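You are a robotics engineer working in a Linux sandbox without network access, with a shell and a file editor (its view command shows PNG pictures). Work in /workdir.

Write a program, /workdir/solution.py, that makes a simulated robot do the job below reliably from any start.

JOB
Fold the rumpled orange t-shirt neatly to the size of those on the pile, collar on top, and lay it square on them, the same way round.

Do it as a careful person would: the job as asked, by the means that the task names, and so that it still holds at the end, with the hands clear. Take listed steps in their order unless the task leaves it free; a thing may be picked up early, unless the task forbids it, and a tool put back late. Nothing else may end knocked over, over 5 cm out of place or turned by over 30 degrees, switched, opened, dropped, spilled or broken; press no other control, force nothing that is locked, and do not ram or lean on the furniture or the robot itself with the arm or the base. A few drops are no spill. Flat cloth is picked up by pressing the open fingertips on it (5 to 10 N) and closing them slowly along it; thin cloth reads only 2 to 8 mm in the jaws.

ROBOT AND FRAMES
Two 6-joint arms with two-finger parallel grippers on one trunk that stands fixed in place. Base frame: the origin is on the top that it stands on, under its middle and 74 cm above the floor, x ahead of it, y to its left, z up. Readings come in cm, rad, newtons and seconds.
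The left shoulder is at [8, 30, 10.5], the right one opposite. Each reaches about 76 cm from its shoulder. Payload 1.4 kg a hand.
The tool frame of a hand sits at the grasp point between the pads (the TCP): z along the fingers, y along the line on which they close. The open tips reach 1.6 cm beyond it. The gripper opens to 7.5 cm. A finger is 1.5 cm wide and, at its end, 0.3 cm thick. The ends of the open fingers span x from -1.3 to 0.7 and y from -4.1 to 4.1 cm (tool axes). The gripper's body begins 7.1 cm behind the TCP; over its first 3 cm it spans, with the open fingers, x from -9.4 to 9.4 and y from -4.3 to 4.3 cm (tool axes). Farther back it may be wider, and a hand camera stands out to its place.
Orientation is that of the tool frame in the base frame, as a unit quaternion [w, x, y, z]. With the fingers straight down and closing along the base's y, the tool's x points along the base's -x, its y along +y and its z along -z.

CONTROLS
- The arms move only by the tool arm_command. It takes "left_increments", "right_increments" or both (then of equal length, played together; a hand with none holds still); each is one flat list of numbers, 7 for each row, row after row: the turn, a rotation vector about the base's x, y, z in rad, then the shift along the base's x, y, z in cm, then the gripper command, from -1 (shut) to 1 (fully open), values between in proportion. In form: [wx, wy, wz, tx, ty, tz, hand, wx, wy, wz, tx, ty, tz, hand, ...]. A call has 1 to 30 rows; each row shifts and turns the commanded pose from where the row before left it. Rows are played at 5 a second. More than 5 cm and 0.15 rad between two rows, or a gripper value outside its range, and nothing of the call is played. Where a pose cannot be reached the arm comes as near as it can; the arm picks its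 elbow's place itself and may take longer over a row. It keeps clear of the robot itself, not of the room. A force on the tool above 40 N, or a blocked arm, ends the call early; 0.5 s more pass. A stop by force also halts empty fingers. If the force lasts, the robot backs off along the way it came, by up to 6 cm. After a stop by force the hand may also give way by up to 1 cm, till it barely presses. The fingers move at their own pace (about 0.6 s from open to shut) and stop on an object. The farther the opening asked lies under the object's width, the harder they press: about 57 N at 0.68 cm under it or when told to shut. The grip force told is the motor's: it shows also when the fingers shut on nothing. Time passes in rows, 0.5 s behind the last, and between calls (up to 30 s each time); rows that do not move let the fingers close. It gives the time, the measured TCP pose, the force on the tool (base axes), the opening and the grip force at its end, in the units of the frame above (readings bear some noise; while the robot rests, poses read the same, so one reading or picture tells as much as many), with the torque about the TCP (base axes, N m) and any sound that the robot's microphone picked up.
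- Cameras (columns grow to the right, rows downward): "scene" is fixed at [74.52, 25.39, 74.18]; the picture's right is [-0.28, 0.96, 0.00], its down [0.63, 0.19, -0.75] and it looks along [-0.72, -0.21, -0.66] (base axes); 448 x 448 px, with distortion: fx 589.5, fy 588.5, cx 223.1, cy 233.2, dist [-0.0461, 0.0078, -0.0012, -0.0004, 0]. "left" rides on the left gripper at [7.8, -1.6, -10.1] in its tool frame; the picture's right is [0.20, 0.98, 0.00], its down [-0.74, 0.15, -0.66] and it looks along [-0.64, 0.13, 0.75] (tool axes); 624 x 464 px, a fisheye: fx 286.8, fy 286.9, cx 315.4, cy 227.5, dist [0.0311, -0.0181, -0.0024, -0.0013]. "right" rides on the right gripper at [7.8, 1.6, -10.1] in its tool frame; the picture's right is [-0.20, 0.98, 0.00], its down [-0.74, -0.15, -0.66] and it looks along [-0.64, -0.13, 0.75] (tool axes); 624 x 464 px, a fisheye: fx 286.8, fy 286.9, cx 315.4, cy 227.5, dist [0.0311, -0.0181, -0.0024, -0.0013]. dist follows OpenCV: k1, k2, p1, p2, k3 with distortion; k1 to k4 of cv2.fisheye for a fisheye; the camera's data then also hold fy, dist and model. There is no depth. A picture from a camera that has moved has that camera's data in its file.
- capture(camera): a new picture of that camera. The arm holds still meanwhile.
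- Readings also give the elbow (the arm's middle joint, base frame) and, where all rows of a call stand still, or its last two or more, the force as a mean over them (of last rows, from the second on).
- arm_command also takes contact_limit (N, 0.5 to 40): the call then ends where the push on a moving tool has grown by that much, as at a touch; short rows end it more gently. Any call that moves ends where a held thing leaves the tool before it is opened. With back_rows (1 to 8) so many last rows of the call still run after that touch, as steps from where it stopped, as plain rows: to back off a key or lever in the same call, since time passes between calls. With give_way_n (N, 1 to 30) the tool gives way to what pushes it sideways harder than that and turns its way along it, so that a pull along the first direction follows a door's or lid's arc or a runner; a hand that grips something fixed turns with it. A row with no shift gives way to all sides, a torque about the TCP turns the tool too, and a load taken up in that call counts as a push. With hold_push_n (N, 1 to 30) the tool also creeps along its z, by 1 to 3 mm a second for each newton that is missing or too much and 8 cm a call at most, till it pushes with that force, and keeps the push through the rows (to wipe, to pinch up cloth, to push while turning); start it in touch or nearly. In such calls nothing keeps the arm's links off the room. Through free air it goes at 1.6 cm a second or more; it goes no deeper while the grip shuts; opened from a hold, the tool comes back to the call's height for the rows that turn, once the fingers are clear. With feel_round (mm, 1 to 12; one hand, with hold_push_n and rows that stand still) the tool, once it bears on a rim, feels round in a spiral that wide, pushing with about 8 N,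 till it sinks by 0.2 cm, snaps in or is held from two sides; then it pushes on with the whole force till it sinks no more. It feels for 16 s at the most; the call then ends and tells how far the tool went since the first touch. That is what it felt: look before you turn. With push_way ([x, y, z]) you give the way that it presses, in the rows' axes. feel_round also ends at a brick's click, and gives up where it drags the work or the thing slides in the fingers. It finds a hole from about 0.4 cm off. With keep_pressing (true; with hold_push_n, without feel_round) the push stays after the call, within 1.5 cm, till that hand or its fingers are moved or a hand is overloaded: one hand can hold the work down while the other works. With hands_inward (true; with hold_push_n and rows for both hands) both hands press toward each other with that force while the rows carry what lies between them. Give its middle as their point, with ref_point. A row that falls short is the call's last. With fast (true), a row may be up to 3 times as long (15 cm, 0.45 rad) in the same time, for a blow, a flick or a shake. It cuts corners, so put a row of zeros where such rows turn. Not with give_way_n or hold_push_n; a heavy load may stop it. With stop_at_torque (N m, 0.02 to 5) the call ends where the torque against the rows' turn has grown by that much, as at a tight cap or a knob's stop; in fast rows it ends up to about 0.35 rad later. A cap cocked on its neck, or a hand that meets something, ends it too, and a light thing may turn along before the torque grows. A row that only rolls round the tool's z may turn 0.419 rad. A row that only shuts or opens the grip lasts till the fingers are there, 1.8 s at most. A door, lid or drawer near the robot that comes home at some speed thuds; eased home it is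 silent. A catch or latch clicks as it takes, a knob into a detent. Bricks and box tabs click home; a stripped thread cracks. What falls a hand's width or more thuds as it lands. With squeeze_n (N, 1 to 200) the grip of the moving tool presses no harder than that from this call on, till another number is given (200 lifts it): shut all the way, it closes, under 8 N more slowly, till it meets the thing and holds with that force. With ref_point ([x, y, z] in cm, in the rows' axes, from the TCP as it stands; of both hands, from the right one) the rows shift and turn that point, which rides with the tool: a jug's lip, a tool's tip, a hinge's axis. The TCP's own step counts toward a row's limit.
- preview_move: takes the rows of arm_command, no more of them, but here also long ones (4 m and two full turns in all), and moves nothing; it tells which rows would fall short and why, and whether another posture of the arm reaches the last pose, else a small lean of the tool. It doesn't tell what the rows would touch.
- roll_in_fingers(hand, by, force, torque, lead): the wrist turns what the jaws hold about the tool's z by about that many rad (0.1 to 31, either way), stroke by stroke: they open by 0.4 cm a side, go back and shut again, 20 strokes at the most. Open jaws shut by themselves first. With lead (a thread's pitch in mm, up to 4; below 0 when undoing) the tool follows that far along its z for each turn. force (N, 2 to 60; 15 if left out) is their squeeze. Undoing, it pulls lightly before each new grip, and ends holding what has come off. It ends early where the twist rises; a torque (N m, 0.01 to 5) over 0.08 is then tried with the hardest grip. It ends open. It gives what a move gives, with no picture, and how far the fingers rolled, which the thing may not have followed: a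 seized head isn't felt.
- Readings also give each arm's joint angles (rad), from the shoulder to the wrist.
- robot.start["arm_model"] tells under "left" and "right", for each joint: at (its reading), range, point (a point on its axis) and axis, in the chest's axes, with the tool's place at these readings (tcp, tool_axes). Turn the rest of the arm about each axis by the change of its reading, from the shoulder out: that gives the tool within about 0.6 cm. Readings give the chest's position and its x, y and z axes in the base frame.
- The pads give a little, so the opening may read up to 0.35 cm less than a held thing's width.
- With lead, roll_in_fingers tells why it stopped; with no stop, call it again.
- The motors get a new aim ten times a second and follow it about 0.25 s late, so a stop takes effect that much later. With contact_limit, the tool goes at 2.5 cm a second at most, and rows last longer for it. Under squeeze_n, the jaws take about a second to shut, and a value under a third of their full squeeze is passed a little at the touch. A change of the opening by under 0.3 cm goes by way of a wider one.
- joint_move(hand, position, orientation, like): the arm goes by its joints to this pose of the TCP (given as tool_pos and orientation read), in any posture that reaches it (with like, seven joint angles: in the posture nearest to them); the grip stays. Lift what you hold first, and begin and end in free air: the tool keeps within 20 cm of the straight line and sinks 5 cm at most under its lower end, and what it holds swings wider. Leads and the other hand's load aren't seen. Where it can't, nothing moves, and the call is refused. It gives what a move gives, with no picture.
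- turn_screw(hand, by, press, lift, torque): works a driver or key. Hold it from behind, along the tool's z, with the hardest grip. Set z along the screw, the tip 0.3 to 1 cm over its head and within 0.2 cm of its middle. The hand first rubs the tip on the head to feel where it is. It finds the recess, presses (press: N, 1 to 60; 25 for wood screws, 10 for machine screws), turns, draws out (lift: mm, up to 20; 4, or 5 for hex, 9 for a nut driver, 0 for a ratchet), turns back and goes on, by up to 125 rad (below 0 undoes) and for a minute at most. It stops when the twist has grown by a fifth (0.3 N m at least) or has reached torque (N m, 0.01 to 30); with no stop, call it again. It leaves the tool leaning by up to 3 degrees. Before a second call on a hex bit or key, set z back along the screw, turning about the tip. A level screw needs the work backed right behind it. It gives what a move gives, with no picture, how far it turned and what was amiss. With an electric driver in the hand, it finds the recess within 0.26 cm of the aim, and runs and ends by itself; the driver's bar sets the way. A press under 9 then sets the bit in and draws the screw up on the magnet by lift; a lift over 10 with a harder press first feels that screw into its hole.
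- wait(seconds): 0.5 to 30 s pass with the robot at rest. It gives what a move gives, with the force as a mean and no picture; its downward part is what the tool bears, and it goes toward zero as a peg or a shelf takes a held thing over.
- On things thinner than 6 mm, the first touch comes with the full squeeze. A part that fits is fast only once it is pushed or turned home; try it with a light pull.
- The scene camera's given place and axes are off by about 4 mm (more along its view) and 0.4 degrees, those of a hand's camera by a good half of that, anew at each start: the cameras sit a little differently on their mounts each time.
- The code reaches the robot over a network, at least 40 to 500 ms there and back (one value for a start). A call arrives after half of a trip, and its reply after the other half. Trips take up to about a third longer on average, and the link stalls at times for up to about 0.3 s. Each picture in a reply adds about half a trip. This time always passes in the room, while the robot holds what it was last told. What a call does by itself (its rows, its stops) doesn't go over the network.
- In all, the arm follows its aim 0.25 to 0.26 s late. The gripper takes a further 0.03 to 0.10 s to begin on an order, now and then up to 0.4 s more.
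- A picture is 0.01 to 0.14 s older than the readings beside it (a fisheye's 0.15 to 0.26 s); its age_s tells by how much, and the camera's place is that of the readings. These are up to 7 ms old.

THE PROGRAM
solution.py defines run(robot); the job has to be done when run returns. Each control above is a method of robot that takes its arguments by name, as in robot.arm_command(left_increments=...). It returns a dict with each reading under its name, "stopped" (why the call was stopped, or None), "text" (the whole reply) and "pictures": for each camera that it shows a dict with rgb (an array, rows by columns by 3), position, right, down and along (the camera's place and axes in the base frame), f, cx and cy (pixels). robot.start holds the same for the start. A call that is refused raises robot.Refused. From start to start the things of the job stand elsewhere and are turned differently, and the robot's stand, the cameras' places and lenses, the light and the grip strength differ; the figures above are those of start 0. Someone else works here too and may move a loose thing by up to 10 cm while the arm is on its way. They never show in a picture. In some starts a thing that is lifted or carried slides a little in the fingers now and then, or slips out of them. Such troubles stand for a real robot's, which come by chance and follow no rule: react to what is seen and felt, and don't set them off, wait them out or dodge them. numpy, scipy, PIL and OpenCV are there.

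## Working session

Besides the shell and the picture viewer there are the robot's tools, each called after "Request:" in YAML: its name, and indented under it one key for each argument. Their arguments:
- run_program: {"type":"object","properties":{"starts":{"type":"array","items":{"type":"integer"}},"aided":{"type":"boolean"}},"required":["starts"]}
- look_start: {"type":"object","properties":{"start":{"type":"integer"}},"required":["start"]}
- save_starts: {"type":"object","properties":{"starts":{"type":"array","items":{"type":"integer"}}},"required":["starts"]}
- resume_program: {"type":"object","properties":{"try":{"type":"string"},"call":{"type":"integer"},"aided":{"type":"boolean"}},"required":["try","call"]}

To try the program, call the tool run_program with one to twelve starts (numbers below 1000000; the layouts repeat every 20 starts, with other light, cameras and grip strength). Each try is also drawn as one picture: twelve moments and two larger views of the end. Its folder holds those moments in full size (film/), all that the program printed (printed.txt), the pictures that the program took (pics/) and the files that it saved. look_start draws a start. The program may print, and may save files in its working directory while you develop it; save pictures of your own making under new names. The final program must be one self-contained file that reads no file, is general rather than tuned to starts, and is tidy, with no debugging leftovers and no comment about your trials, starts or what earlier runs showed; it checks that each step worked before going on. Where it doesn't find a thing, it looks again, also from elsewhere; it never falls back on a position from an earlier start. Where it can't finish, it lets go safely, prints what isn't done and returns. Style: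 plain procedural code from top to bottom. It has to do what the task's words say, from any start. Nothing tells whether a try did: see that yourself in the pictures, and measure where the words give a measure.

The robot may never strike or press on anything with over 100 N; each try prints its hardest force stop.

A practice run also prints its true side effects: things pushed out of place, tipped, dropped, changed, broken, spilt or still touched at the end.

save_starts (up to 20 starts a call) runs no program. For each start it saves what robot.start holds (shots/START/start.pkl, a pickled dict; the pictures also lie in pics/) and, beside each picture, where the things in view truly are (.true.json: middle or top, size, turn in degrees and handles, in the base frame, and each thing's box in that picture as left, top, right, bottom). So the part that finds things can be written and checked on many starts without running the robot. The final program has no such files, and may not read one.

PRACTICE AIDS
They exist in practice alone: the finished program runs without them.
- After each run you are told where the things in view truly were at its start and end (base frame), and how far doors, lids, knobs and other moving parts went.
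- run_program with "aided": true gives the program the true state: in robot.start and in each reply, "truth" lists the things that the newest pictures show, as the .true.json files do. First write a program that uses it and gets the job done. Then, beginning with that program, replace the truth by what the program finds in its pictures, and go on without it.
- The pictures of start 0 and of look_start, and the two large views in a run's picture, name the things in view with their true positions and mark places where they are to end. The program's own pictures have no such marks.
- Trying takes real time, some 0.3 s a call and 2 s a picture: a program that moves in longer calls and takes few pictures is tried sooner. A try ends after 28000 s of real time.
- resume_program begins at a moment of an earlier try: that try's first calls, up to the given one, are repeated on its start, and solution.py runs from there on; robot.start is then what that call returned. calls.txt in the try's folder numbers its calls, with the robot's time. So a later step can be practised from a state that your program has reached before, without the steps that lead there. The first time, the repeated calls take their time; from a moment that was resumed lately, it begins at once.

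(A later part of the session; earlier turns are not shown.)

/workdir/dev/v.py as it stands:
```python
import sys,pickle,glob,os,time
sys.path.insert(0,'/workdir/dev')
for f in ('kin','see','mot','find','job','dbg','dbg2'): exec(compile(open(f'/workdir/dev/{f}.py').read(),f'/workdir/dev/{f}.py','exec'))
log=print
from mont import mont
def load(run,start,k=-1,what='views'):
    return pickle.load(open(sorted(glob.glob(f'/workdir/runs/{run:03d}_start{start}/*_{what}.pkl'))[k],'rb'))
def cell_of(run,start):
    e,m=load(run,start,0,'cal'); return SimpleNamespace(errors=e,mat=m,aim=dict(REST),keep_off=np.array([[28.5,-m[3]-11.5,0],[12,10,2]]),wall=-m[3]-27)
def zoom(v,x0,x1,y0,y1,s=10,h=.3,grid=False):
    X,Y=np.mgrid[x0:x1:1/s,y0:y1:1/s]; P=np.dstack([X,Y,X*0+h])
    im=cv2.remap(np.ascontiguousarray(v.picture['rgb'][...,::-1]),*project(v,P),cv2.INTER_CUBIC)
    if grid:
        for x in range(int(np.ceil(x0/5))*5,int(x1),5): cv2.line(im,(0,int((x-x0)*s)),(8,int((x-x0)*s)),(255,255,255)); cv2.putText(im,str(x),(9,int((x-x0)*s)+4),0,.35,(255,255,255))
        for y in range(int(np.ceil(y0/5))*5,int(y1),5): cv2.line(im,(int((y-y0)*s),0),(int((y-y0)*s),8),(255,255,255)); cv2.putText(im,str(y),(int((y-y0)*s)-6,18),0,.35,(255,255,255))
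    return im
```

```bash
cd /workdir; cat dev/job.py
```

```text
# ---------------------------------------------------------------- looking round

SURVEY = {"left": np.array([0.0, -0.36, 1.3, 1.42, 1.1, 1.55]), "right": np.array([0.4, -0.36, 1.28, 1.42, 1.05, 1.45])}
SIDEWAYS = np.array([0.3, 0, 0, 0, 0.4, 0])
NARROW = 0.3


def learn_cell(cell):
    """Looks at the mat's borders from several postures (x, y outward, z, yaw) and calibrates arms and cameras."""
    views = [make_view(name, picture, cell.reading) for name, picture in cell.reading["pictures"].items()]
    for stations in (((26, 16, 14, -100), (26, 16, 14, -100)), ((36, -2, 14, -50), (24, 22, 16, -10)),
                     ((17, 0, 14, -5), (34, 20, 18, 30)), ((34, 22, 18, 30), (17, 0, 14, -5)),
                     ((26, 28, 16, 10), (36, -4, 14, -50))):
        tips = {hand: np.array([x, y * SIDE[hand], z]) for hand, (x, y, z, _) in zip(HANDS, stations)}
        angles = [[station[3] * SIDE[hand], 0, 0] for hand, station in zip(HANDS, stations)]
        swing(cell, arrange(cell, tips, angles, angles, LOOSE)[1], gap=NARROW, rest=1)
        views += [look(cell, hand) for hand in HANDS]
    swing(cell, SURVEY, rest=1)
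    views += [look(cell, name) for name in HANDS + ("scene",)]
    calibrate(cell, views)
    return [register(cell, view) for view in views]


def find_pile(cell, height):
    for outward in (1.0, 1.3, 0.6):
        swing(cell, {"left": SURVEY["left"], "right": SURVEY["right"] + outward * SIDEWAYS}, gap=NARROW, rest=1)
        pile = pile_in(cell, register(cell, look(cell, "right")), height)
        if pile is not None:
            cell.keep_off = np.array([at(pile.middle, 0), [pile.length / 2 + 1, pile.width / 2 + 0.5, height - 1.5]])
            cell.wall = min(cell.wall, pile.middle[1] - pile.width / 2 - 6)
            return pile
    raise Trouble("the pile is not to be seen")


def find_cloth(cell, hands=HANDS, height=0.3):
    for outward in (0.0, 0.6):
        swing(cell, {hand: SURVEY[hand] + outward * SIDEWAYS for hand in hands}, gap=NARROW, rest=1)
        cloth = silhouette(cell, [register(cell, look(cell, name)) for name in hands + ("scene",)], height)
        if cloth is not None:
            return cloth
    raise Trouble("the shirt is not to be seen")


# ---------------------------------------------------------------- handling cloth

ONE_PLY, TWO_PLIES, ALL_PLIES = 0.1, 0.245, 0.6


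def holds(cell, hand, least=ONE_PLY):
    return cell.gap[hand] == 0 and least < cell.reading[hand + "_finger_gap"] < 2.5


def pinch_angles(cell, spots, firmness=LEVEL):
    """The angles at which hands can pinch at their spots (place and wished angles), and how awkward that is."""
    wishes = np.array([angles for _, angles in spots.values()], float)
    tips = {hand: at(place, -1.5) for hand, (place, _) in spots.items()}
    angles, _, cost = arrange(cell, tips, wishes, wishes, firmness)
    return angles, cost + sum(np.linalg.norm(place - other) < 1.5 for place, _ in spots.values() for other in cell.missed)


def pinch(cell, spots, gap=3.5, least=ONE_PLY, scoop=False, floor=0.0):
    """Presses the open fingertips on the cloth and closes them slowly; a hand that gets too little presses harder.

    To scoop, one finger stays on the spot while the other comes in from beside the cloth and gets under all plies.
    """
    def pose(hand, z, shut=0.0):
        (yaw, lean, bank), half = angles[hand] + [0, 0, scoop * 21 * (shut ** 2 - 1)], gap / 2 * (1 - shut)
        tip = at(places[hand] - scoop * half * toward(yaw + 90), floor + z + half * abs(toward(bank)[1]))
        return posture(cell, hand, tip, (yaw, lean, bank))

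    places = {hand: place for hand, (place, _) in spots.items()}
    angles, cost = pinch_angles(cell, spots, (0.7, 2.0, 12.0) if scoop else LEVEL)
    if cost > 4:
        raise Trouble("the cloth lies out of reach")
    cell.missed += places.values()
    angles = dict(zip(places, angles))
    above, wishes = zip(*(tip_pose(cell, hand, pose(hand, 4)) for hand in places))
    apart = [at(unit(out) + [0, 2 * SIDE[hand]], 0) * np.clip(10 - np.linalg.norm(out), 0, 2) * (len(places) - 1)
             for hand, out in zip(places, (above - np.mean(above, axis=0))[:, :2])]
    swing(cell, arrange(cell, dict(zip(places, np.add(above, apart) + 5 * UP)), wishes, wishes, LOOSE)[1], gap)
    lead = plan(cell, {hand: [tip + 2 * UP, tip] for hand, tip in zip(places, above)}, 2.5, dict(zip(places, wishes)), LOOSE)
    closing = np.linspace(0, 1, int(1.2 * gap) + 1)
    for harder in (0, 0.6, 1.2):
        paths, gaps = {}, {}
        for hand in lead:
            depth = 0.55 + 0.035 * np.linalg.norm(places[hand] - foot(hand)[:2]) + 0.4 * scoop + harder
            sinking = np.r_[1.8, np.linspace(0.5, -depth, 3 + 3 * scoop)]
            paths[hand] = (lead[hand] + [pose(hand, z) for z in sinking]
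                           + [pose(hand, 0.24 * shut - depth, shut) for shut in closing])
            gaps[hand] = np.r_[np.full(len(lead[hand]) + len(sinking), gap), gap * (1 - closing)]
        for _ in range(3):
            with contextlib.suppress(Trouble):
                play(cell, paths, gaps)
                break
            left = max((gaps[hand] < cell.reading[hand + "_finger_gap"] + 0.1).sum() for hand in paths)
            paths, gaps = ({hand: steps[-left:] for hand, steps in both.items()} for both in (paths, gaps))
        lead = {hand: path[-1:] * 2 for hand, path in lead.items() if not holds(cell, hand, least)}
        if not lead:
            break
    if not all(holds(cell, hand) for hand in places):
        raise Trouble("the fingers get no hold of the cloth")
    cell.missed.clear()


def carry(cell, ways, **how):
    glide(cell, ways, **how)
    if not all(holds(cell, hand) for hand in ways):
        raise Trouble("the cloth slipped from the fingers")


def let_go(cell, strokes, gap=2.5):
    """Opens the fingers and draws them off, first along the cloth by a stroke for each hand, then up."""
    glide(cell, {hand: [aimed_tip(cell, hand) + at(unit(stroke) * gap / 2, 0.2)] for hand, stroke in strokes.items()},
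          pace=0.07 + gap / 6 * np.any(list(strokes.values())), firmness=(9, 9, 9),
          gaps=dict.fromkeys(strokes, np.linspace(0.5, gap, 4)[1:]))
    tips = {hand: aimed_tip(cell, hand) + at(stroke, 0.5) for hand, stroke in strokes.items()}
    paths = plan(cell, {hand: [tip, tip + 7 * UP] for hand, tip in tips.items()}, 1.4, {}, LOOSE)
    play(cell, paths, {hand: [gap] * (len(path) - 3) + [gap + 1, gap + 2] for hand, path in paths.items()})


def tug(cell, place, angles, shift):
    """Drags a place of the cloth a little along the mat."""
    swing(cell, {"right": REST["right"]})
    pinch(cell, {"left": (place, angles)})
    carry(cell, {"left": [at(place, 1), at(place + shift, 1)]}, pace=1.5)
    let_go(cell, {"left": np.zeros(2)})


def put_down(cell):
    """Leaves whatever the hands hold on the mat and takes them clear of it."""
    tips = {hand: aimed_tip(cell, hand) for hand in HANDS}
    holding = [hand for hand in HANDS if holds(cell, hand) and tips[hand][2] > 2]
    low = [hand for hand in HANDS if hand not in holding and tips[hand][2] < 6]
    with contextlib.suppress(Trouble):
        if low:
            let_go(cell, dict.fromkeys(low, np.zeros(2)), gap=4)
        if len(holding) == 1:
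            swing(cell, {hand: REST[hand] for hand in HANDS if hand not in holding})
    with contextlib.suppress(Trouble):
        if holding:
            middle = np.array([cell.mat[0] - 17, (cell.mat[1] - cell.mat[3]) / 2 - 5, 0])
            shift, high = middle - np.mean([tips[hand] for hand in holding], axis=0), 60 - 15 * len(holding)
            glide(cell, {hand: [at(tips[hand] + share * shift, z) for share, z in ((0.2, high), (0.9, high), (1, 7))]
                         for hand in holding}, pace=4, ends={hand: (-60 * SIDE[hand], 10, 0) for hand in HANDS})
    if holding:
        let_go(cell, dict.fromkeys(holding, np.zeros(2)), gap=5)


def arc(start, end, top, low):
    turns = np.linspace(0, np.pi, 13)[1:]
    return [at(start + (end - start) * (0.5 * turn / np.pi + 0.25 * (1 - np.cos(turn))),
               top * np.sin(turn) + low * turn / np.pi) for turn in turns]


def inside(cloth, place, depth=1.2):
    """The nearest place that lies this deep within the cloth."""
    points = GRID[cloth.outside <= max(-depth, cloth.outside.min())]
    return points[np.linalg.norm(points - place, axis=1).argmin()]


# ---------------------------------------------------------------- spreading the shirt

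HEM_CORNER, SLEEVE_TIP = (14.7, 1.3), (-22.6, 32.6)
NO_HOLD = (None, None, None)


def hang_and_lay(cell, longest):
    """Hangs the shirt taut from both hands beyond the table's edge and draws it in over the edge, which smooths it."""
    def banked(bank):
        return {hand: (-90 * SIDE[hand], 0, bank * SIDE[hand]) for hand in HANDS}

    def lanes(span):
        first = max(min(-13, cell.mat[1] - 2 - span), cell.pile.middle[1] + cell.pile.width / 2 + 5)
        return {"right": first, "left": first + span}

    edge, tips = cell.mat[0], {hand: aimed_tip(cell, hand) for hand in HANDS}
    span = min(np.linalg.norm(tips["left"] - tips["right"]), longest)
    carry(cell, {hand: [tips[hand] + 8 * UP, [edge + 3, y, 26], [edge + 11, y, 36]]
                 for hand, y in lanes(span - 1).items()}, pace=3.5, ends=banked(45))
    lag = 0
    while lag < 2.3 and span < longest:
        span = min(span + 3, longest)
        carry(cell, {hand: [[edge + 11, y, 36]] for hand, y in lanes(span).items()}, rest=1)
        lag = span - np.linalg.norm(true_tip(cell, "left") - true_tip(cell, "right"))
    span -= max(lag - 1, 0)
    carry(cell, {hand: [[edge + 11, y, 35], [edge + 11, y, 18], [edge + 4, y, 7], [edge - 18, y, 3]]
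                 for hand, y in lanes(span).items()}, pace=3.5, ends=banked(25))
    nearest = {hand: np.interp(abs(y), [13, 18, 25, 30], [10, 12, 14, 16.5]) for hand, y in lanes(span).items()}
    span = np.sqrt(max((span - 0.7) ** 2 - (nearest["left"] - nearest["right"]) ** 2, 0))
    carry(cell, {hand: [[nearest[hand], y, 1]] for hand, y in lanes(span).items()}, pace=2, ends=banked(10))
    let_go(cell, dict.fromkeys(HANDS, np.zeros(2)))


def corners(cloth):
    """Places on the corners of the cloth, those that stick out most first."""
    cover = cv2.filter2D((cloth.mask | ~cloth.known).astype(np.float32), -1, disc(4) / disc(4).sum())
    outward, found = cloth.rim - cloth.middle, []
    handy = outward @ unit(foot("left")[:2] - cloth.middle) / np.linalg.norm(outward, axis=1)
    for corner in cloth.rim[np.argsort(sample(cover, cloth.rim) - 0.1 * handy)]:
        if all(np.linalg.norm(corner - other) > 3 for other in found):
            found.append(corner)
    return [inside(cloth, corner, 1.6) for corner in found]


def trail(cell, places):
    """Hangs the shirt from the first place in reach, shakes it and trails it along the mat. Gives its two ends."""
    swing(cell, {"right": REST["right"]})
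    place = next((place for place in places if pinch_angles(cell, {"left": (place, (-30, 0, 0))})[1] < 0.9), None)
    if place is None:
        cell.missed.clear()
        raise Trouble("no corner of the shirt is within reach")
    pinch(cell, {"left": (place, (-30, 0, 0))})
    x, y = cell.mat[0] - 11, cell.mat[1] - 7
    carry(cell, {"left": [at(place + [4, -1], 12), [x - 4, y - 27, 32], [x + 2, y - 37, 53]]}, pace=4,
          ends={"left": (-50, 50, 0)})
    shake = [v for drop in (-12, 12, -12, 12, 0, 0, 0) for v in (0, 0, 0, 0, 0, drop, -1)]
    cell.reading = cell.robot.arm_command(left_increments=shake, fast=True)
    if cell.reading["stopped"]:
        cell.aim = {hand: measured_joints(cell, hand) for hand in HANDS}
    carry(cell, {"left": [[x + 1, y - 36, 43], [x - 1, y - 25, 25], [x - 3, y - 11, 12], [x - 3, y, 6]]}, pace=4,
          ends={"left": (-80, 10, 0)})
    cloth, held = find_cloth(cell, ("right",), 0.6), true_tip(cell, "left")[:2]
    return held, inside(cloth, max(border(cloth.mask), key=lambda point: np.linalg.norm(point - held)))


def shake_out(cell, cloth, lie):
    """Trails the shirt by a corner, and by its tail till it lies at full length; then lays it out by both ends."""
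    sleeves = [] if lie is None else [free_place(cloth, lie, np.multiply(SLEEVE_TIP, [side, 1])) for side in (1, -1)]
    places = [place for place in sleeves if place is not None] + corners(cloth)
    for least in (36.5, 34, 25):
        held, tail = trail(cell, places)
        if np.linalg.norm(tail - held) > least:
            pinch(cell, {"right": (tail, (heading(held - tail), 0, 0))})
            hang_and_lay(cell, 54)
            return
        glide(cell, {"left": [at(held + [0, 1], 2)]})
        let_go(cell, {"left": np.zeros(2)}, gap=4)
        places = [tail]
    raise Trouble("the shirt hangs bunched")


def free_place(cloth, lie, mark):
    """Where a mark of the pattern can be pinched with no other part of the shirt on or under it, or None."""
    place = on_table(lie, mark)
    other = mirrored(lie, unfolded(lie, mark))
    covered = past_fold(lie, place) < -3 and off_pattern(lie, other)[0] < 1.5
    near = inside(cloth, place, 0.9)
    return None if covered or np.linalg.norm(near - place) > 5 else near


def best_hold(cell, cloth, lie, smooth):
    """The free pair of marks that takes the shirt farthest toward its first fold: its rank, spots and span."""
    crease, holds_found = cell.pile.width / 2, []
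    pairs = ((0, (crease - 1.1, 39.6), (crease + 0.3, 1.3)), (2, (crease + 1, 39.2), HEM_CORNER),
             (2.5, (5, 41), HEM_CORNER), (3, (0, 40.6), HEM_CORNER), (6, SLEEVE_TIP, HEM_CORNER),
             (7, (-21, 28.5), HEM_CORNER))
    for (rank, *marks), side in itertools.product(pairs, (1, -1)):
        marks = np.multiply(marks, [side, 1])
        left, right = (free_place(cloth, lie, mark) for mark in marks)
        if left is None or right is None or abs(wrap(heading(left - right) - 90)) > 70:
            continue
        turn = heading(left - right)
        spots = {"left": (left, (turn - 180, 0, 0)), "right": (right, (turn, 0, 0))}
        cost = pinch_angles(cell, spots)[1]
        astray = np.linalg.norm([left, right] - on_table(lie, marks), axis=1).sum()
        turns_over = (cloth.middle - right) @ toward(turn + 90) > 0
        if cost < 3 and (rank > 0 or smooth and turns_over and astray < 2):
            span = np.linalg.norm(marks[0] - marks[1]) + 0.5 + rank / 2
            holds_found.append((rank + cost + astray / 2 - turns_over, rank, spots, span))
    return min(holds_found, key=lambda hold: hold[0])[1:] if holds_found else NO_HOLD


def first_fold_made(cell, cloth, lie):
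    """Whether the shirt lies face down, collar to the left, with its near side folded in along the right line."""
    hem, shoulder = -past_fold(lie, unfolded(lie, [[0, 2], [0, 38]])) - cell.pile.width / 2
    return cloth.printed < 12 and abs(wrap(lie[2])) < 25 and abs(hem) < 2.1 and abs(shoulder + 0.2) < 1.5


def take_hold(cell, spots, span):
    """Pinches both plies at two spots, at the hem farther in if need be. Gives the span between the hands."""
    pinch(cell, spots, least=TWO_PLIES)
    if holds(cell, "right", TWO_PLIES):
        return span
    hem, angles = spots["right"]
    let_go(cell, {"right": np.zeros(2)})
    pinch(cell, {"right": (hem + unit(spots["left"][0] - hem), angles)}, gap=4.5, least=TWO_PLIES)
    return span - 1


def spread(cell):
    """Lays the shirt out anew from better and better holds, till it lies face down with one side folded in."""
    rank, rough_lays = None, 0
    for _ in range(14):
        cloth = find_cloth(cell)
        lie, badness = fit_shirt(cloth) if area(cloth.mask) > 780 else (None, np.inf)
        if rank == 0 and badness < 25 and first_fold_made(cell, cloth, lie):
            return cloth, lie
        smooth = badness < 40 and area(cloth.mask) > 1000
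        rough_lays = rough_lays + 1 if badness > 30 else 0
        rank, spots, span = best_hold(cell, cloth, lie, smooth) if badness < 70 and rough_lays < 5 else NO_HOLD
        if spots is None:
            shake_out(cell, cloth, lie if badness < 110 else None)
            rough_lays = 0
        else:
            hang_and_lay(cell, take_hold(cell, spots, span))
    raise Trouble("the shirt does not come to lie smooth")


# ---------------------------------------------------------------- folding and stacking

CUFF, CUFF_CORNER = (22.4, 31.0), (24.6, 33.2)
SLANT = -12
PATIENCE = 2000


def fetch_cuff(cell, cloth, lie):
    """Draws the far sleeve in from the table's edge till its cuff lies on the mat. Gives a place on the cuff."""
    out, over = -toward(lie[3]), unfolded(lie, CUFF_CORNER)[0] + 1 - cell.mat[0]
    if over > 0:
        tug(cell, inside(cloth, unfolded(lie, (17, 32)), 2), (heading(out) - 90, 0, 0), -(over + 0.5) * out)
        cloth = find_cloth(cell)
    sleeve = cloth.rim[in_pattern(lie, cloth.rim)[:, 1] > 24]
    corner = sleeve[(sleeve @ toward(heading(out) + 15)).argmax()]
    return inside(cloth, corner + unfolded(lie, CUFF) - unfolded(lie, CUFF_CORNER), 0.9)


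def fold_far_side(cell, cloth, lie):
    """Draws the shirt out by its far cuff and hem corner and turns that side over it."""
    out, width = -toward(lie[3]), 0.75 * cell.pile.width - 0.5 * past_fold(lie, unfolded(lie, (0, 38)))
    places = {"left": fetch_cuff(cell, cloth, lie), "right": unfolded(lie, HEM_CORNER)}
    pinch(cell, {"left": (places["left"], (heading(out) - 110, 0, 0)),
                 "right": (places["right"], (heading(out) + 90, 0, 0))})
    smooth = {"left": unfolded(lie, CUFF) - 1.4 * out, "right": places["right"] - 0.4 * out}
    corner = np.array([cell.mat[0] - 11 - width, max(cell.pile.middle[1] + width / 2 + 7.5, -11)])
    draws, turns = {}, {}
    for hand, place in smooth.items():
        depth, length = -past_fold(lie, place), (place - smooth["right"]) @ toward(heading(out) + 90)
        drawn = corner + depth * toward(SLANT) + length * toward(SLANT + 90)
        draws[hand] = [at(places[hand], 1), at(place, 1), at(drawn, 1)]
        turns[hand] = arc(drawn, drawn - 2 * (depth - width) * toward(SLANT), 0.75 * (depth - width), 1)
    carry(cell, draws, pace=1.5)
    carry(cell, turns, pace=2, ends={"left": (SLANT - 70, 0, 35), "right": (SLANT + 90, 0, -35)})
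    let_go(cell, dict.fromkeys(HANDS, -3 * toward(SLANT)))


def square(shape, width, jut):
    return abs(shape.width - width) < 2.2 and shape.filled > 0.9 and shape.jut < jut


def find_shoulders(cell):
    """The strip that the side folds have left and a spot on each shoulder, tugged into reach where need be."""
    for _ in range(3):
        cloth = find_cloth(cell, height=0.5)
        strip = block(cloth.mask, SLANT + 90)
        if not (square(strip, cell.pile.width, 2.0) and 39 < strip.length < 45 and cloth.printed < 12):
            raise Trouble("the sides of the shirt are not folded in straight")
        spots = {}
        for hand, depth, inset in zip(HANDS, (0.9, 1.3), (1.2, 2.3)):
            points = GRID[cloth.outside < -depth]
            astray = 2 * abs(in_block(strip, points)[:, 1] + SIDE[hand] * (strip.width / 2 - inset))
            spots[hand] = (points[(points @ strip.way - astray).argmax()],
                           (heading(strip.way) - 90 - 45 * SIDE[hand], 20, 0))
        if pinch_angles(cell, spots)[1] < 1.5:
            return cloth, strip, spots
        tug(cell, *spots["left"], 0.5 * strip.way - 3.5 * strip.side)
    raise Trouble("the shoulders lie out of reach")


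def fold_in_half(cell):
    """Draws the strip straight by its shoulders, turns its upper half onto the lower and strokes the collar down."""
    cloth, strip, spots = find_shoulders(cell)
    pinch(cell, spots)
    crease = (GRID[cloth.mask] @ strip.way).max() - cell.pile.length + 0.8
    draws, turns = {}, {}
    for hand, (place, _) in spots.items():
        corner = (place + true_tip(cell, hand)[:2]) / 2
        reach, drawn = corner @ strip.way - crease, corner + 4 * strip.way
        draws[hand] = [at(corner, 1), at(drawn, 1.5)]
        turns[hand] = arc(drawn, drawn - 2 * reach * strip.way, 0.57 * reach, 1.8)
    carry(cell, draws, pace=1.5)
    carry(cell, turns, pace=2.2, ends={"left": (SLANT - 30, 10, 25), "right": (SLANT + 30, 25, 25)})
    let_go(cell, dict.fromkeys(HANDS, -3 * strip.way), gap=2)


def take_packet(cell):
    """Grips all plies of the folded shirt at its side edges. Gives its shape and the places held, in its own axes."""
    for bite in (4.8, 5.2, 4.4):
        cloth = find_cloth(cell, height=1.5)
        packet = block(hull(cloth.mask), SLANT - 90)
        if not (square(packet, cell.pile.width, 1.5) and abs(packet.length - cell.pile.length) < 1.8
                and len(cloth.badge) and abs(in_block(packet, cloth.badge.mean(0))[1]) < 2.3):
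            raise Trouble("the folded shirt is not like those on the pile")
        if max(creased(top, packet) for top in cloth.tops[:2]) > 1.1:
            raise Trouble("the folded shirt is not smooth")
        held, spots = packet.middle + (packet.length / 2 - 6.5) * packet.way, {}
        for hand in HANDS:
            inward = SIDE[hand] * packet.side
            spots[hand] = (inside(cloth, held - packet.width / 2 * inward, 1.5) + (bite - 1.5) * inward,
                           (heading(inward) - 90, 5, 28))
        pinch(cell, spots, gap=6.8, scoop=True)
        if all(holds(cell, hand, ALL_PLIES) for hand in HANDS):
            packet.badge = cloth.badge.mean(0)
            return packet, {hand: in_block(packet, place) for hand, (place, _) in spots.items()}
        let_go(cell, {hand: -3.5 * SIDE[hand] * packet.side for hand in HANDS}, gap=3)
    raise Trouble("the fingers do not get under the folded shirt")


def pile_from_above(cell, height):
    """The outline of the pile and all on it, from a camera right over it."""
    tip, angles = at(cell.pile.middle + [1, -3], cell.pile.top + 29.5), [(-116, -20, 42)]
    swing(cell, {"left": SURVEY["left"], "right": SURVEY["right"] + SIDEWAYS})
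    swing(cell, arrange(cell, {"right": tip}, angles, angles, (9, 9, 9))[1], gap=NARROW, rest=1)
    pile = pile_in(cell, register(cell, look(cell, "right")), height)
    if pile is None:
        raise Trouble("the pile does not look as it should")
    return pile


def stack(cell, packet, held):
    """Carries the folded shirt over and drapes it on the pile, the folded end first."""
    def stations(*steps):
        return {hand: [at(middle + place[0] * toward(way) + place[1] * toward(way + 90), z) for middle, z, way in steps]
                for hand, place in held.items()}

    pile, reach, old = cell.pile, packet.length - 6.5, heading(packet.way)
    new, high = old + wrap(heading(pile.way) - old), pile.top + reach + 5
    # The farther the left arm reaches, the more the hands tilt and the more the shirt hangs to the right.
    askew = 0.12 * max(np.linalg.norm(pile.middle - foot("left")[:2]) - 56, 0)
    goal = pile.middle + [0, 0.4]
    first, last = packet.middle - 4 * packet.way, goal + [0, askew] - (reach + 1.2) * pile.way
    how = {"ends": {hand: (new + 90 - 90 * SIDE[hand], 0, 22) for hand in HANDS}, "firmness": (3, 1.5, 0.7)}
    carry(cell, stations((packet.middle, 3, old), (first, high, old)), pace=2.5, firmness=how["firmness"])
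    carry(cell, stations(*zip(np.linspace(first, last, 7), [high] * 7, np.linspace(old, new, 7))), pace=2, rest=2, **how)
    if not any(holds(cell, hand, 0.9 * ALL_PLIES) for hand in HANDS):
        raise Trouble("the lower plies slipped from the fingers")
    carry(cell, stations((last, high - 2, new), (goal - pile.way, pile.top + 4, new), (goal, pile.top + 1, new)),
          pace=1.2, **how)
    let_go(cell, {hand: -3.5 * SIDE[hand] * pile.side for hand in HANDS}, gap=3)


def check_pile(cell, old, packet):
    """Makes sure that the shirt lies within the pile's old outline, smooth, with its collar in the middle."""
    new = pile_from_above(cell, old.top + 3.2)
    overhang = abs(in_block(old, border(new.mask))) - [old.length / 2, old.width / 2]
    if overhang.max() > 2.0 or abs(in_block(old, new.badge) - in_block(packet, packet.badge)).max() > 1.8:
        raise Trouble("the shirt does not lie square on the pile")
    if creased(new.seen, new) > 0.8:
        raise Trouble("the shirt lies creased on the pile")
    collar = find_collar(new.seen, old, new.badge)
    if collar is None or abs(collar[1]) > 1.8 or not 3.4 < old.length / 2 - collar[0] < 8:
        raise Trouble("the collar does not show in the middle on top")


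def start_over(cell):
    """Frees the hands and, where the shirt has got onto the pile, brings it back to the mat."""
    put_down(cell)
    try:
        find_cloth(cell)
    except Trouble:
        if cell.pile:
            swing(cell, {"left": REST["left"]})
            pinch(cell, {"right": (cell.pile.middle, (0, 0, 0))}, gap=6, floor=cell.pile.top + 1.2)
            carry(cell, {"right": [at(cell.pile.middle, 25)]})
            put_down(cell)


def run(robot):
    cell = SimpleNamespace(robot=robot, reading=robot.start, errors={name: np.zeros(18) for name in HANDS + ("scene",)},
                           gap={hand: robot.start[hand + "_finger_gap"] for hand in HANDS}, missed=[], pile=None,
                           keep_off=np.zeros((2, 3)), wall=foot("right")[1] - 13)
    cell.aim = {hand: measured_joints(cell, hand) for hand in HANDS}
    for attempt in range(16):
        try:
            if attempt:
                start_over(cell)
            cell.pile = cell.pile or find_pile(cell, pile_height(cell, learn_cell(cell)))
            fold_far_side(cell, *spread(cell))
            fold_in_half(cell)
            cell.pile = find_pile(cell, cell.pile.top)
            outline = pile_from_above(cell, cell.pile.top)
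            packet, held = take_packet(cell)
            stack(cell, packet, held)
            check_pile(cell, outline, packet)
            print("Done: the shirt lies folded on the pile.")
            return
        except (Trouble, robot.Refused) as trouble:
            print("Setback:", trouble)
            if cell.reading["clock"] > PATIENCE:
                break
    with contextlib.suppress(Trouble, robot.Refused):
        put_down(cell)
        swing(cell, REST)
    print("Not done: the shirt is not folded and laid square on the pile.")
```

```bash
cd /workdir; cat dev/mot.py; cat dev/hook.py
```

```text
# ---------------------------------------------------------------- moving

TIP = 1.6
WIDEST = 7.5
LOOSE, LEVEL = (0.7, 1.0, 1.0), (0.7, 1.0, 12.0)
BALL_SIZES = np.array([5.5, 6.2, 4.5, 3.7, 3.7, 5.3, 4.8, 3.5, 3.5, 4.9, 3.9, 3.8, 3.3, 2.4, 2.4, 2, 2, 2.2, 1.6, 1.8])
BERTHS = BALL_SIZES + 0.5 * (np.arange(20) < 12)
HAND_BALLS = np.array([[-4.4, 0, -11.5], [-7.8, 2.7, -8], [-7.8, -2.7, -8], [-1, 2.7, -8], [-1, -2.7, -8],
                       [-1.5, 0, -4.5], [0, 0, -1], [8.1, -1.8, -10.6]])
BRACKET = np.array([7.5, 22.2, 5.6])
REST = {"left": np.array([-0.3, -0.1, 1.4, 1.42, 1.57, 0.5]), "right": np.array([0.0, -0.1, 1.4, 1.42, 1.57, 0.5])}


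class Trouble(Exception):
    """A step that cannot be done as planned."""


def facing(yaw, lean, bank):
    """Fingers down and the hand's camera looking along yaw; the fingertips lean that way and bank to its left."""
    return spin("z", yaw) @ spin("y", -lean) @ spin("x", bank) @ DOWN


def posture(cell, hand, tip, angles):
    """The joint readings at which the fingertips truly are at this place, facing by these angles."""
    errors, rot = cell.errors[hand], facing(*angles)
    lean = cv2.Rodrigues(errors[12:15].copy())[0]
    pos = foot(hand) + lean.T @ (tip - TIP * rot[:, 2] - foot(hand) - errors[15:])
    return joints_for(hand, pos, lean.T @ rot) - errors[:6]


def tip_pose(cell, hand, q):
    pos, rot = true_pose(hand, q, cell.errors[hand])
    return pos + TIP * rot[:, 2], Rot.from_matrix(rot @ DOWN).as_euler("ZYX", degrees=True) * [1, -1, 1]


def measured_joints(cell, hand):
    return joints_for(hand, cell.reading[hand + "_tool_pos"], matrix(cell.reading[hand + "_orientation"]))


def aimed_tip(cell, hand):
    return tip_pose(cell, hand, cell.aim[hand])[0]


def true_tip(cell, hand):
    return tip_pose(cell, hand, measured_joints(cell, hand))[0]


def balls(hand, q):
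    """Middles of the balls that cover an arm, from its foot to its camera."""
    (shoulder, elbow, wrist, knuckle, tcp), rot = chain(hand, q)
    raised = np.cross([wrist - elbow, knuckle - wrist], [SIDE[hand] * np.sin(q[0]), np.cos(q[0]), 0])
    quarters = np.arange(1, 5)[:, None] / 4
    return np.vstack([foot(hand) - 5 * UP, shoulder, shoulder + quarters * (elbow - shoulder),
                      elbow + quarters * (wrist - elbow) + 0.16 * (1 - quarters) * raised[0],
                      knuckle, knuckle + 0.95 * raised[1], tcp + (HAND_BALLS * [1, SIDE[hand], 1]) @ rot.T])


def rooms(cell, joints):
    """The room (cm) that arms in these postures leave to all around them, and their joints' way to the stops."""
    both, size = cell.aim | joints, BALL_SIZES
    read = {hand: balls(hand, q) for hand, q in both.items()}
    real = {hand: balls(hand, q + cell.errors[hand][:6]) + cell.errors[hand][15:] for hand, q in both.items()}
    apart = np.minimum(*(np.linalg.norm(arms["left"][:, None] - arms["right"], axis=2) for arms in (read, real)))
    room = [(apart - BERTHS[:, None] - BERTHS).ravel()]
    for hand, q in joints.items():
        arm = read[hand]
        off_pile = np.maximum(abs(arm - cell.keep_off[0]) - cell.keep_off[1], 0)
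        room += [(np.linalg.norm(arm[10:, None] - arm[:5], axis=2) - size[10:, None] - size[:5]).ravel(),
                 np.hypot(arm[:, 0], arm[:, 1]) - size - np.interp(arm[:, 2], [9, 17], [5.7, 1.5]),
                 np.linalg.norm(abs(arm[9:]) - BRACKET, axis=1) - size[9:] - 3.3,
                 (np.minimum(arm[:, 2], np.linalg.norm(off_pile, axis=1) - 0.5) - size)[[9, 12, 13, 14, 15, 16, 19]],
                 arm[2:, 1] - size[2:] - cell.wall, 15 * (q - LOW - 0.03), 15 * (HIGH - 0.03 - q)]
    return np.concatenate(room)


def room_along(cell, paths):
    return min(rooms(cell, dict(zip(paths, joints))).min() for joints in zip(*paths.values()))


def arrange(cell, tips, wishes, guess, firmness):
    """Angles near the wished ones at which the hands reach these places with room to spare; joints; the cost."""
    def joints(angles):
        return {hand: posture(cell, hand, tips[hand], own) for hand, own in zip(tips, angles.reshape(-1, 3))}

    def misses(angles):
        return np.r_[((angles.reshape(-1, 3) - wishes) * firmness).ravel() / 30,
                     2 * np.maximum(1.5 - rooms(cell, joints(angles)), 0)]

    best = least_squares(lambda change: misses(np.ravel(guess) + change), np.zeros(np.size(guess)), x_scale=8,
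                         ftol=1e-3, max_nfev=30)
    angles = guess + best.x.reshape(-1, 3)
    return angles, joints(angles), best.cost


def part_way(knots, marks, share):
    return np.array([np.interp(share * marks[-1], marks, column) for column in knots.T])


def plan(cell, ways, pace, ends, firmness):
    """Joint paths that lead fingertips through waypoints in step, while the hands turn through the given angles."""
    places, first = zip(*(tip_pose(cell, hand, cell.aim[hand]) for hand in ways))
    knots = np.array([np.vstack([place, way]) for place, way in zip(places, ways.values())])
    marks = np.r_[0, np.cumsum(np.linalg.norm(np.diff(knots, axis=1), axis=2).max(0) + 1e-6)]
    turns = [np.unwrap(np.vstack([own, ends.get(hand, own)]), period=360, axis=0) for hand, own in zip(ways, first)]
    angles = wished = np.array(first)
    paths = {hand: [] for hand in ways}
    for share in np.linspace(0, 1, int(np.ceil(marks[-1] / pace - 1e-3)) + 1)[1:]:
        tips = {hand: part_way(way, marks, share) for hand, way in zip(ways, knots)}
        before, wished = wished, np.array([part_way(turn, np.arange(len(turn)), share) for turn in turns])
        angles, joints, _ = arrange(cell, tips, wished, angles + wished - before, firmness)
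        for hand in ways:
            paths[hand].append(joints[hand])
    return paths


def sweep(cell, goals, pace=4.5):
    """Joint paths that go straight to these postures."""
    steps = 1
    for hand, goal in goals.items():
        path = np.c_[np.linspace(cell.aim[hand], goal, 12), np.zeros(12)]
        rows = 11 * np.array([row_between(hand, a, b) for a, b in zip(path, path[1:])])
        steps = max(steps, np.linalg.norm(rows[:, :3], axis=1).max() / 0.145,
                    np.linalg.norm(rows[:, 3:6], axis=1).max() / pace)
    return {hand: np.linspace(cell.aim[hand], goal, int(np.ceil(steps)) + 1)[1:] for hand, goal in goals.items()}


def play(cell, paths, gaps=None, rest=0):
    """Plays joint paths, one row a step or more where a step is long. A gap is a number or one for each step."""
    steps = max(len(path) for path in paths.values()) + rest
    gaps = {hand: np.atleast_1d((gaps or {}).get(hand, cell.gap[hand])) for hand in paths}
    states = [{hand: np.r_[cell.aim[hand], cell.gap[hand]] for hand in paths}]
    for i in range(steps):
        old = states[-1]
        new = {hand: np.r_[path[min(i, len(path) - 1)], gaps[hand][min(i, len(gaps[hand]) - 1)]]
               for hand, path in paths.items()}
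        for pieces in range(1, 99):
            between = [{hand: old[hand] + (new[hand] - old[hand]) * k / pieces for hand in paths}
                       for k in range(pieces + 1)]
            rows = np.array([row_between(hand, a[hand], b[hand])
                             for a, b in zip(between, between[1:]) for hand in paths])
            if np.linalg.norm(rows[:, :3], axis=1).max() < 0.149 and np.linalg.norm(rows[:, 3:6], axis=1).max() < 4.95:
                break
        states += between[1:]
    for first in range(0, len(states) - 1, 30):
        part = states[first:first + 31]
        rows = {hand + "_increments": [v for a, b in zip(part, part[1:]) for v in row_between(hand, a[hand], b[hand])]
                for hand in paths}
        cell.reading = cell.robot.arm_command(**rows)
        astray = "out of reach" in cell.reading["text"]
        for hand in paths:
            cell.aim[hand], cell.gap[hand] = part[-1][hand][:6], part[-1][hand][6]
            astray |= np.linalg.norm(chain(hand, cell.aim[hand])[0][-1] - cell.reading[hand + "_tool_pos"]) > 5
        if cell.reading["stopped"] or astray:
            cell.aim = {hand: measured_joints(cell, hand) for hand in HANDS}
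            raise Trouble(cell.reading["stopped"] or "a move fell short")


def row_between(hand, old, new):
    (before, old_rot), (after, new_rot) = chain(hand, old), chain(hand, new)
    return [float(v) for v in (*Rot.from_matrix(new_rot @ old_rot.T).as_rotvec(), *(after[-1] - before[-1]),
                               np.clip(2 * new[6] / WIDEST - 1, -1, 1))]


def glide(cell, ways, pace=3.0, ends=None, firmness=LOOSE, **how):
    play(cell, plan(cell, ways, pace, ends or {}, firmness), **how)


def swing(cell, goals, gap=None, rest=0):
    """Takes empty hands to postures and sets their gap there; where the way is not clear, they first draw back."""
    def retreat(hand):
        return sweep(cell, {hand: REST[hand]})

    for hand in sorted(goals, key=lambda hand: -room_along(cell, retreat(hand))):
        least = min(rooms(cell, goals).min(), rooms(cell, cell.aim).min(), 0.3)
        if room_along(cell, sweep(cell, goals)) < least - 0.3:
            play(cell, retreat(hand))
    paths = sweep(cell, goals)
    play(cell, paths, gap and {hand: [cell.gap[hand]] * (len(path) - 3) + [gap] for hand, path in paths.items()}, rest)
    for hand in goals:
        if rest and np.linalg.norm(true_tip(cell, hand) - aimed_tip(cell, hand)) > 1.5:
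            cell.aim[hand] = measured_joints(cell, hand)


def look(cell, name):
    return make_view(name, cell.robot.capture(camera=name)["pictures"][name], cell.reading)
def _hook(name):
    def deco(f):
        old=globals()[name]; globals()[name]=lambda *a,**k:f(old,*a,**k)
    return deco
def rect(b): return np.array([b.middle+i*b.length/2*b.way+j*b.width/2*b.side for i,j in((1,1),(1,-1),(-1,-1),(-1,1))])
@_hook('play')
def _(old,cell,paths,*a,**how):
    r=room_along(cell,paths)
    if r<0.7: log('ROOM',round(r,1),[(divmod(int(x.argmin()),20),float(x.min().round(1))) for x in (rooms(cell,dict(zip(paths,j))) for j in zip(*paths.values())) if x.min()<.7][:6])
    if cell.reading['clock']>DBG.limit: raise RuntimeError('time')
    old(cell,paths,*a,**how)
DBG.limit=1150
_print=print
def print(*a,**k):
    if not k: log("TROUBLE",*a)
    _print(*a,**k)
@_hook('learn_cell')
def _(old,cell):
    cell.robot.cell=cell; v=old(cell); log('mat',cell.mat); dump('cal',(cell.errors,cell.mat)); dump('calviews',v); return v
@_hook('silhouette')
def _(old,cell,views,height=.3):
    dump('views',views); c=old(cell,views,height); DBG.pic=dict(views=views,cloth=c,height=height); DBG.at=DBG.n
    if c: log('cloth',round(area(c.mask)),'printed',c.printed)
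    show('top',draw(**DBG.pic)); return c
@_hook('fit_shirt')
def _(old,c):
    lie,bad=old(c); log('fit',lie,round(bad),'creases',-past_fold(lie, unfolded(lie, [[0, 2], [0, 38]]))); DBG.pic.update(lie=lie,text=f'bad {bad:.0f}'); show('top',draw(**DBG.pic)); return lie,bad
@_hook('best_hold')
def _(old,*a):
    r=old(*a); log('hold',r); DBG.pic['text']+=f' rank {r[0]}'; return r
@_hook('pinch')
def _(old,cell,spots,**k):
    a,c=pinch_angles(cell,spots); log('pinch',[s[0] for s in spots.values()],a.round().tolist(),round(c,2))
    if DBG.at==DBG.n: show('top',draw(points=[s[0] for s in spots.values()],**DBG.pic))
    return old(cell,spots,**k)
@_hook('block')
def _(old,*a):
    b=old(*a); log('block',b.middle,heading(b.way),np.round([b.length,b.width,b.filled,b.jut],2)); return b
@_hook('pile_in')
def _(old,cell,view,height):
    dump('pile',view); p=old(cell,view,height); log('pile',height,p and p.badge)
    show('top',draw([view],polys=[rect(p),border(p.mask)] if p else [],height=height-.5)); return p
for _n in ('spread','shake_out','hang_and_lay','fold_far_side','fold_in_half','stack','put_down','take_packet','check_pile','trail','tug'):
    _hook(_n)(lambda old,*a,_n=_n,**k:(log('==',_n,DBG.n),old(*a,**k))[1])
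@_hook('pile_from_above')
def _(old,cell,h):
    p=old(cell,h)
    if h==cell.pile.top: DBG.old=p; log('topview vs side',p.middle-cell.pile.middle)
    else: o=DBG.old; d=(border(p.mask)-o.middle)@np.transpose([o.way,o.side]); log('OVER',np.r_[d.max(0),-d.min(0)]-[o.length/2,o.width/2]*2,in_block(o,p.badge)-in_block(DBG.pk,DBG.pk.badge),creased(p.seen,p),find_collar(p.seen,o,p.badge),round(o.length,1))
    return p
@_hook('stack')
def _(old,cell,packet,held):
    DBG.pk=packet; return old(cell,packet,held)
@_hook('run')
def _(old,robot):
    try: old(Spy(robot))
    except Exception:
        import traceback; log(traceback.format_exc()); print('FAILED')
```

```bash
cd /workdir; python3 dev/sum.py 039 | grep -E "^(42|50|51|52|53|56|58)"; python3 dev/fin.py 039
```

```text
42: A351 tr25 tr37 len40 A868 b18 r2 A1121 b35(9.7,11.5) r0 A1162 b7(9.3,10.1) FAR86 TUG86 HALF102 [42.32,20.17,0.99,0.95] <stopped in row 6 (right hand): > PUT109 A870 b67 r2 A1104 b50 r2 len35 A1092 b31(8.2,8.0) r0 A994 b65 r2 A1122 b39(11.4,6.5) tr176 len41 A897 b15 r2 A1104 b26(11.8,10.4) r0 A1120 b16(9.3,8.5) r0 A1107 b12(9.0,7.9) FAR237 TUG237 HALF253 [42.07,18.65,0.99,0.98] PK268 [22.19,19.66,0.99,0.31] g.81/.77 g.79/.66 g.77/.64 g.77/.64 CHK279 OVER [ 0.21 -0.16 3.49 1.15] [ 0.38 -1.37] 2.64 [ 4.83 -1.32] 21.5 <the shirt does not lie square o> PUT283 PUT295 A270 tr303 tr315 len37 A850 b16 r2 A1205 b4(13.4,11.1) r0 A1072 b15(8.1,7.1) r0 A1098 b14(8.4,7.7) r0 A1083 b17(8.6,7.1) r0 A1111 b10(9.5,7.8) FAR402 TUG402 HALF418 [42.43,17.49,0.98,1.17] <time> <ROUBLE FAILED> t 1152
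50: A359 tr25 tr37 len44 A994 b42 rNone tr61 len40 A1072 b21 r6 A849 b71 tr98 len37 A1002 b44 r2 A1029 b29(9.7,9.4) r0 A1003 b38 r0 A1027 b59 r2 A1131 b26(12.7,5.6) r0 A1064 b27(7.7,7.1) r0 A1183 b51 r2 A1153 b27 r0 A1017 b56 r2 A1171 b21 r0 <the shirt does not come to lie > PUT242 A979 b61 r2 A1172 b56(11.1,7.9) r2 A1094 b84(9.4,7.5) tr275 len42 A916 b27 r2 A1123 b25(10.5,10.8) r0 A1158 b10(9.8,9.5) FAR323 TUG323 HALF339 [42.6,19.54,0.99,0.93] TUG343 [42.96,19.77,0.99,0.89] PK364 [21.16,21.09,0.98,0.75] g.54/.67 g.38/.29 [21.46,20.76,0.99,0.76] g.86/.64 g.83/.61 g.83/.54 g.83/.54 CHK383 OVER [-0.06 0.46 -0.16 1.2 ] [0.38 0.46] 0.0 [4.25 1.25] 21.9 <the shirt lies folded on the pi> t 1027
51: A344 tr25 len37 A1042 b59 r6 A919 b45 r2 A1132 b27 r0 A1118 b13(10.4,8.2) r0 A1107 b11(9.0,8.5) FAR103 TUG103 HALF119 [42.61,16.92,0.99,1.11] PK134 [20.82,17.98,0.99,0.65] g.7/.74 g.68/.7 g.68/.68 g.68/.68 CHK145 OVER [-0.19 -0.02 0.41 -0.03] [-0.46 1.12] 0.0 [3.94 1.69] 21.5 <the shirt lies folded on the pi> t 398
52: A349 tr25 len36 A1058 b24 rNone tr48 OOR51 <a move fell short> PUT51 A1058 b25 r6 A728 tr75 len40 A976 b43 rNone tr100 len39 A1110 b34 r7 A1120 b17 r0 A1045 b44(5.8,12.9) r2 A1287 b1 r0 A1116 b9(9.3,8.4) r0 A1111 b6(9.2,9.2) FAR189 TUG189 HALF205 [42.25,18.05,1.,0.76] PK220 [21.73,20.54,0.99,0.44] <the folded shirt is not smooth> PUT224 A429 tr232 tr244 len40 A943 b49 r2 A1240 b5 r0 A1111 b10(9.2,8.2) r0 A1121 b6(9.3,8.5) FAR307 TUG307 HALF323 [42.22,18.1,0.99,1.01] PK338 [22.29,19.99,0.99,0.76] g.8/.66 g.8/.53 g.8/.53 g.77/.53 CHK349 OVER [0.02 1.02 0.47 0.58] [-0.62 0.38] 0.0 [4.03 0.96] 21.8 <the shirt lies folded on the pi> t 889
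53: A355 tr25 len37 A1078 b18 r7 A1014 b38 r2 A1172 b23(11.9,12.8) r0 A1174 b10(10.4,10.1) r0 A1143 b7(9.7,9.5) FAR101 TUG101 HALF117 [42.49,18.81,1.,0.92] PK133 [21.89,19.68,0.99,0.61] g.63/.73 g.61/.7 g.61/.7 g.59/.7 CHK144 OVER [-0.01 -0.16 -0.28 0.23] [ 0.11 -0.81] 1.48 [ 4.76 -0.46] 21.9 <the shirt lies creased on the p> PUT148 PUT160 A252 tr168 tr180 len37 A1093 b21 rNone tr202 len42 A1103 b28 r6 A1024 b26 r2 A1162 b37(10.5,12.3) r0 A1151 b7(9.7,10.0) FAR261 TUG261 HALF277 [42.77,18.85,1.,0.89] PK292 [21.44,20.3,0.99,0.49] g.77/.71 g.75/.65 g.73/.63 g.71/.63 CHK303 OVER [-0.02 0.46 0.13 0.24] [0.22 0.45] 0.0 [4.26 1.32] 22.1 <the shirt lies folded on the pi> t 849
56: A354 tr25 len40 A1030 b80 tr49 len39 A1089 b14 r6 A1017 b27 r2 A1098 b23(11.4,11.8) r0 A1091 b16(9.3,9.4) r0 A1089 b41(11.7,7.8) r2 A1073 b71(8.4,8.2) tr136 len40 A956 b27 r2 A1218 b23 r0 A1065 b10(7.9,8.2) FAR184 TUG184 HALF200 [41.92,17.68,0.99,0.96] PK215 [19.12,18.61,0.98,0.97] <the folded shirt is not like th> PUT219 A344 tr227 tr240 len29 len40 A891 b67 r2 <the fingers get no hold of the > PUT267 A936 b52 r2.5 A1089 b39(11.4,8.2) r0 A1161 b7(11.0,9.9) r0 A1123 b8(9.4,9.7) FAR315 TUG315 HALF331 [42.66,19.42,0.99,1.19] TUG335 [43.25,19.76,1.,1.02] PK356 [21.48,21.1,0.99,0.8,] <the folded shirt is not like th> PUT360 A445 tr368 tr380 len28 <time> <ROUBLE FAILED> t 1156
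58: A354 tr25 tr37 len42 A1097 b14 r7 A1082 b23 r2 A1144 b31 r0 A1197 b6(9.6,12.1) r0 A1149 b9(9.3,9.1) r0 A1144 b5(8.6,9.4) FAR120 TUG120 HALF136 [42.57,18.38,0.98,0.94] PK151 [21.54,20.64,0.99,0.76] g.62/.62 g.62/.48 g.62/.46 g.62/.46 CHK162 OVER [-0.09 0.81 3.57 1.01] [ 0.42 -0.24] 0.0 [4.14 0.95] 21.5 <the shirt does not lie square o> PUT166 PUT178 A278 tr186 tr198 len42 A942 b77 tr222 len39 A1122 b67 rNone tr245 len38 A1115 b30 rNone tr267 len42 A819 b8 r2 A969 b107 tr310 len40 A834 b64 r2 A1229 b39 r0 A1183 b8(11.1,8.9) FAR359 TUG359 HALF375 [43.07,18.43,1.,0.87] PK390 [21.83,20.14,0.99,0.54] g.71/.46 g.3/.23 [22.05,19.76,0.99,0.51] g.81/.74 g.81/.69 g.76/.67 g.76/.67 CHK409 OVER [0.07 1.35 0.8 0.47] [-0.03 0.91] 0.0 [4.3 1.49] 21.5 <the shirt lies folded on the pi> t 1110
41 156 c [1.4 0.5 5.4] neck [-9.9 -1.6  4.3] top 7.5 [[11.0, -7.6, 5.0], [9.6, 10.7, 5.2], [-9.9, 6.9, 4.3], [-9.0, -8.9, 5.6]]
42 283 c [2.4 1.8 5.9] neck [-9.5  1.1  4.3] top 8.9 [[13.3, -3.5, 5.6], [8.6, 11.4, 6.4], [-10.5, 7.8, 4.7], [-8.4, -9.5, 5.0]]
43 214 c [ 1.2 -0.5  5.5] neck [-9.9  0.4  4.3] top 8.0 [[10.3, -9.3, 4.9], [10.3, 9.2, 5.8], [-8.8, 8.2, 5.1], [-8.8, -9.2, 7.1]]
45 132 c [0.5 0.4 5.6] neck [-10.5  -0.6   4.4] top 8.3 [[10.2, -7.1, 5.5], [7.9, 11.1, 6.4], [-10.8, 7.7, 5.9], [-8.8, -9.5, 5.6]]
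48 226 c [ 1.1 -0.3  5.5] neck [-10.5  -0.3   4.4] top 7.5 [[9.9, -8.9, 5.8], [9.7, 9.5, 5.2], [-10.5, 7.3, 5.0], [-10.1, -7.7, 5.4]]
50 386 c [0.8 0.4 5.5] neck [-9.5 -0.3  5.2] top 7.8 [[9.5, -9.0, 6.6], [9.4, 9.9, 6.7], [-9.5, 8.9, 5.8], [-8.1, -9.9, 5.0]]
51 149 c [ 1.5 -0.3  5.8] neck [-9.2 -2.6  5.2] top 8.8 [[9.7, -8.1, 5.7], [9.5, 9.1, 5.4], [-10.1, 6.4, 5.4], [-8.7, -7.6, 7.1]]
52 353 c [ 1.6 -0.5  5.4] neck [-9.9 -1.1  4.3] top 8.0 [[11.0, -9.2, 5.6], [10.8, 9.7, 5.8], [-9.9, 7.6, 5.3], [-8.5, -9.8, 6.1]]
53 148 c [0.6 0.5 5.7] neck [-9.9  0.5  4.5] top 8.5 [[9.7, -8.3, 5.6], [9.0, 10.7, 6.4], [-9.6, 8.7, 4.4], [-9.9, -8.1, 6.9]]
53 307 c [ 0.9 -0.1  5.5] neck [-9.6 -0.9  5.5] top 7.6 [[9.7, -9.7, 5.2], [9.6, 9.8, 6.8], [-8.9, 9.2, 6.5], [-9.7, -8.6, 6.2]]
58 166 c [2.9 1.4 5.6] neck [-9.4 -1.1  4.3] top 8.5 [[12.5, -5.3, 5.2], [10.1, 12.6, 2.8], [-10.0, 6.4, 4.9], [-7.8, -10.4, 5.1]]
58 413 c [ 0.9 -0.7  5.5] neck [-9.9 -1.4  4.6] top 7.9 [[10.5, -9.0, 5.7], [10.3, 9.3, 5.7], [-9.4, 7.8, 5.2], [-9.0, -10.2, 6.0]]
```

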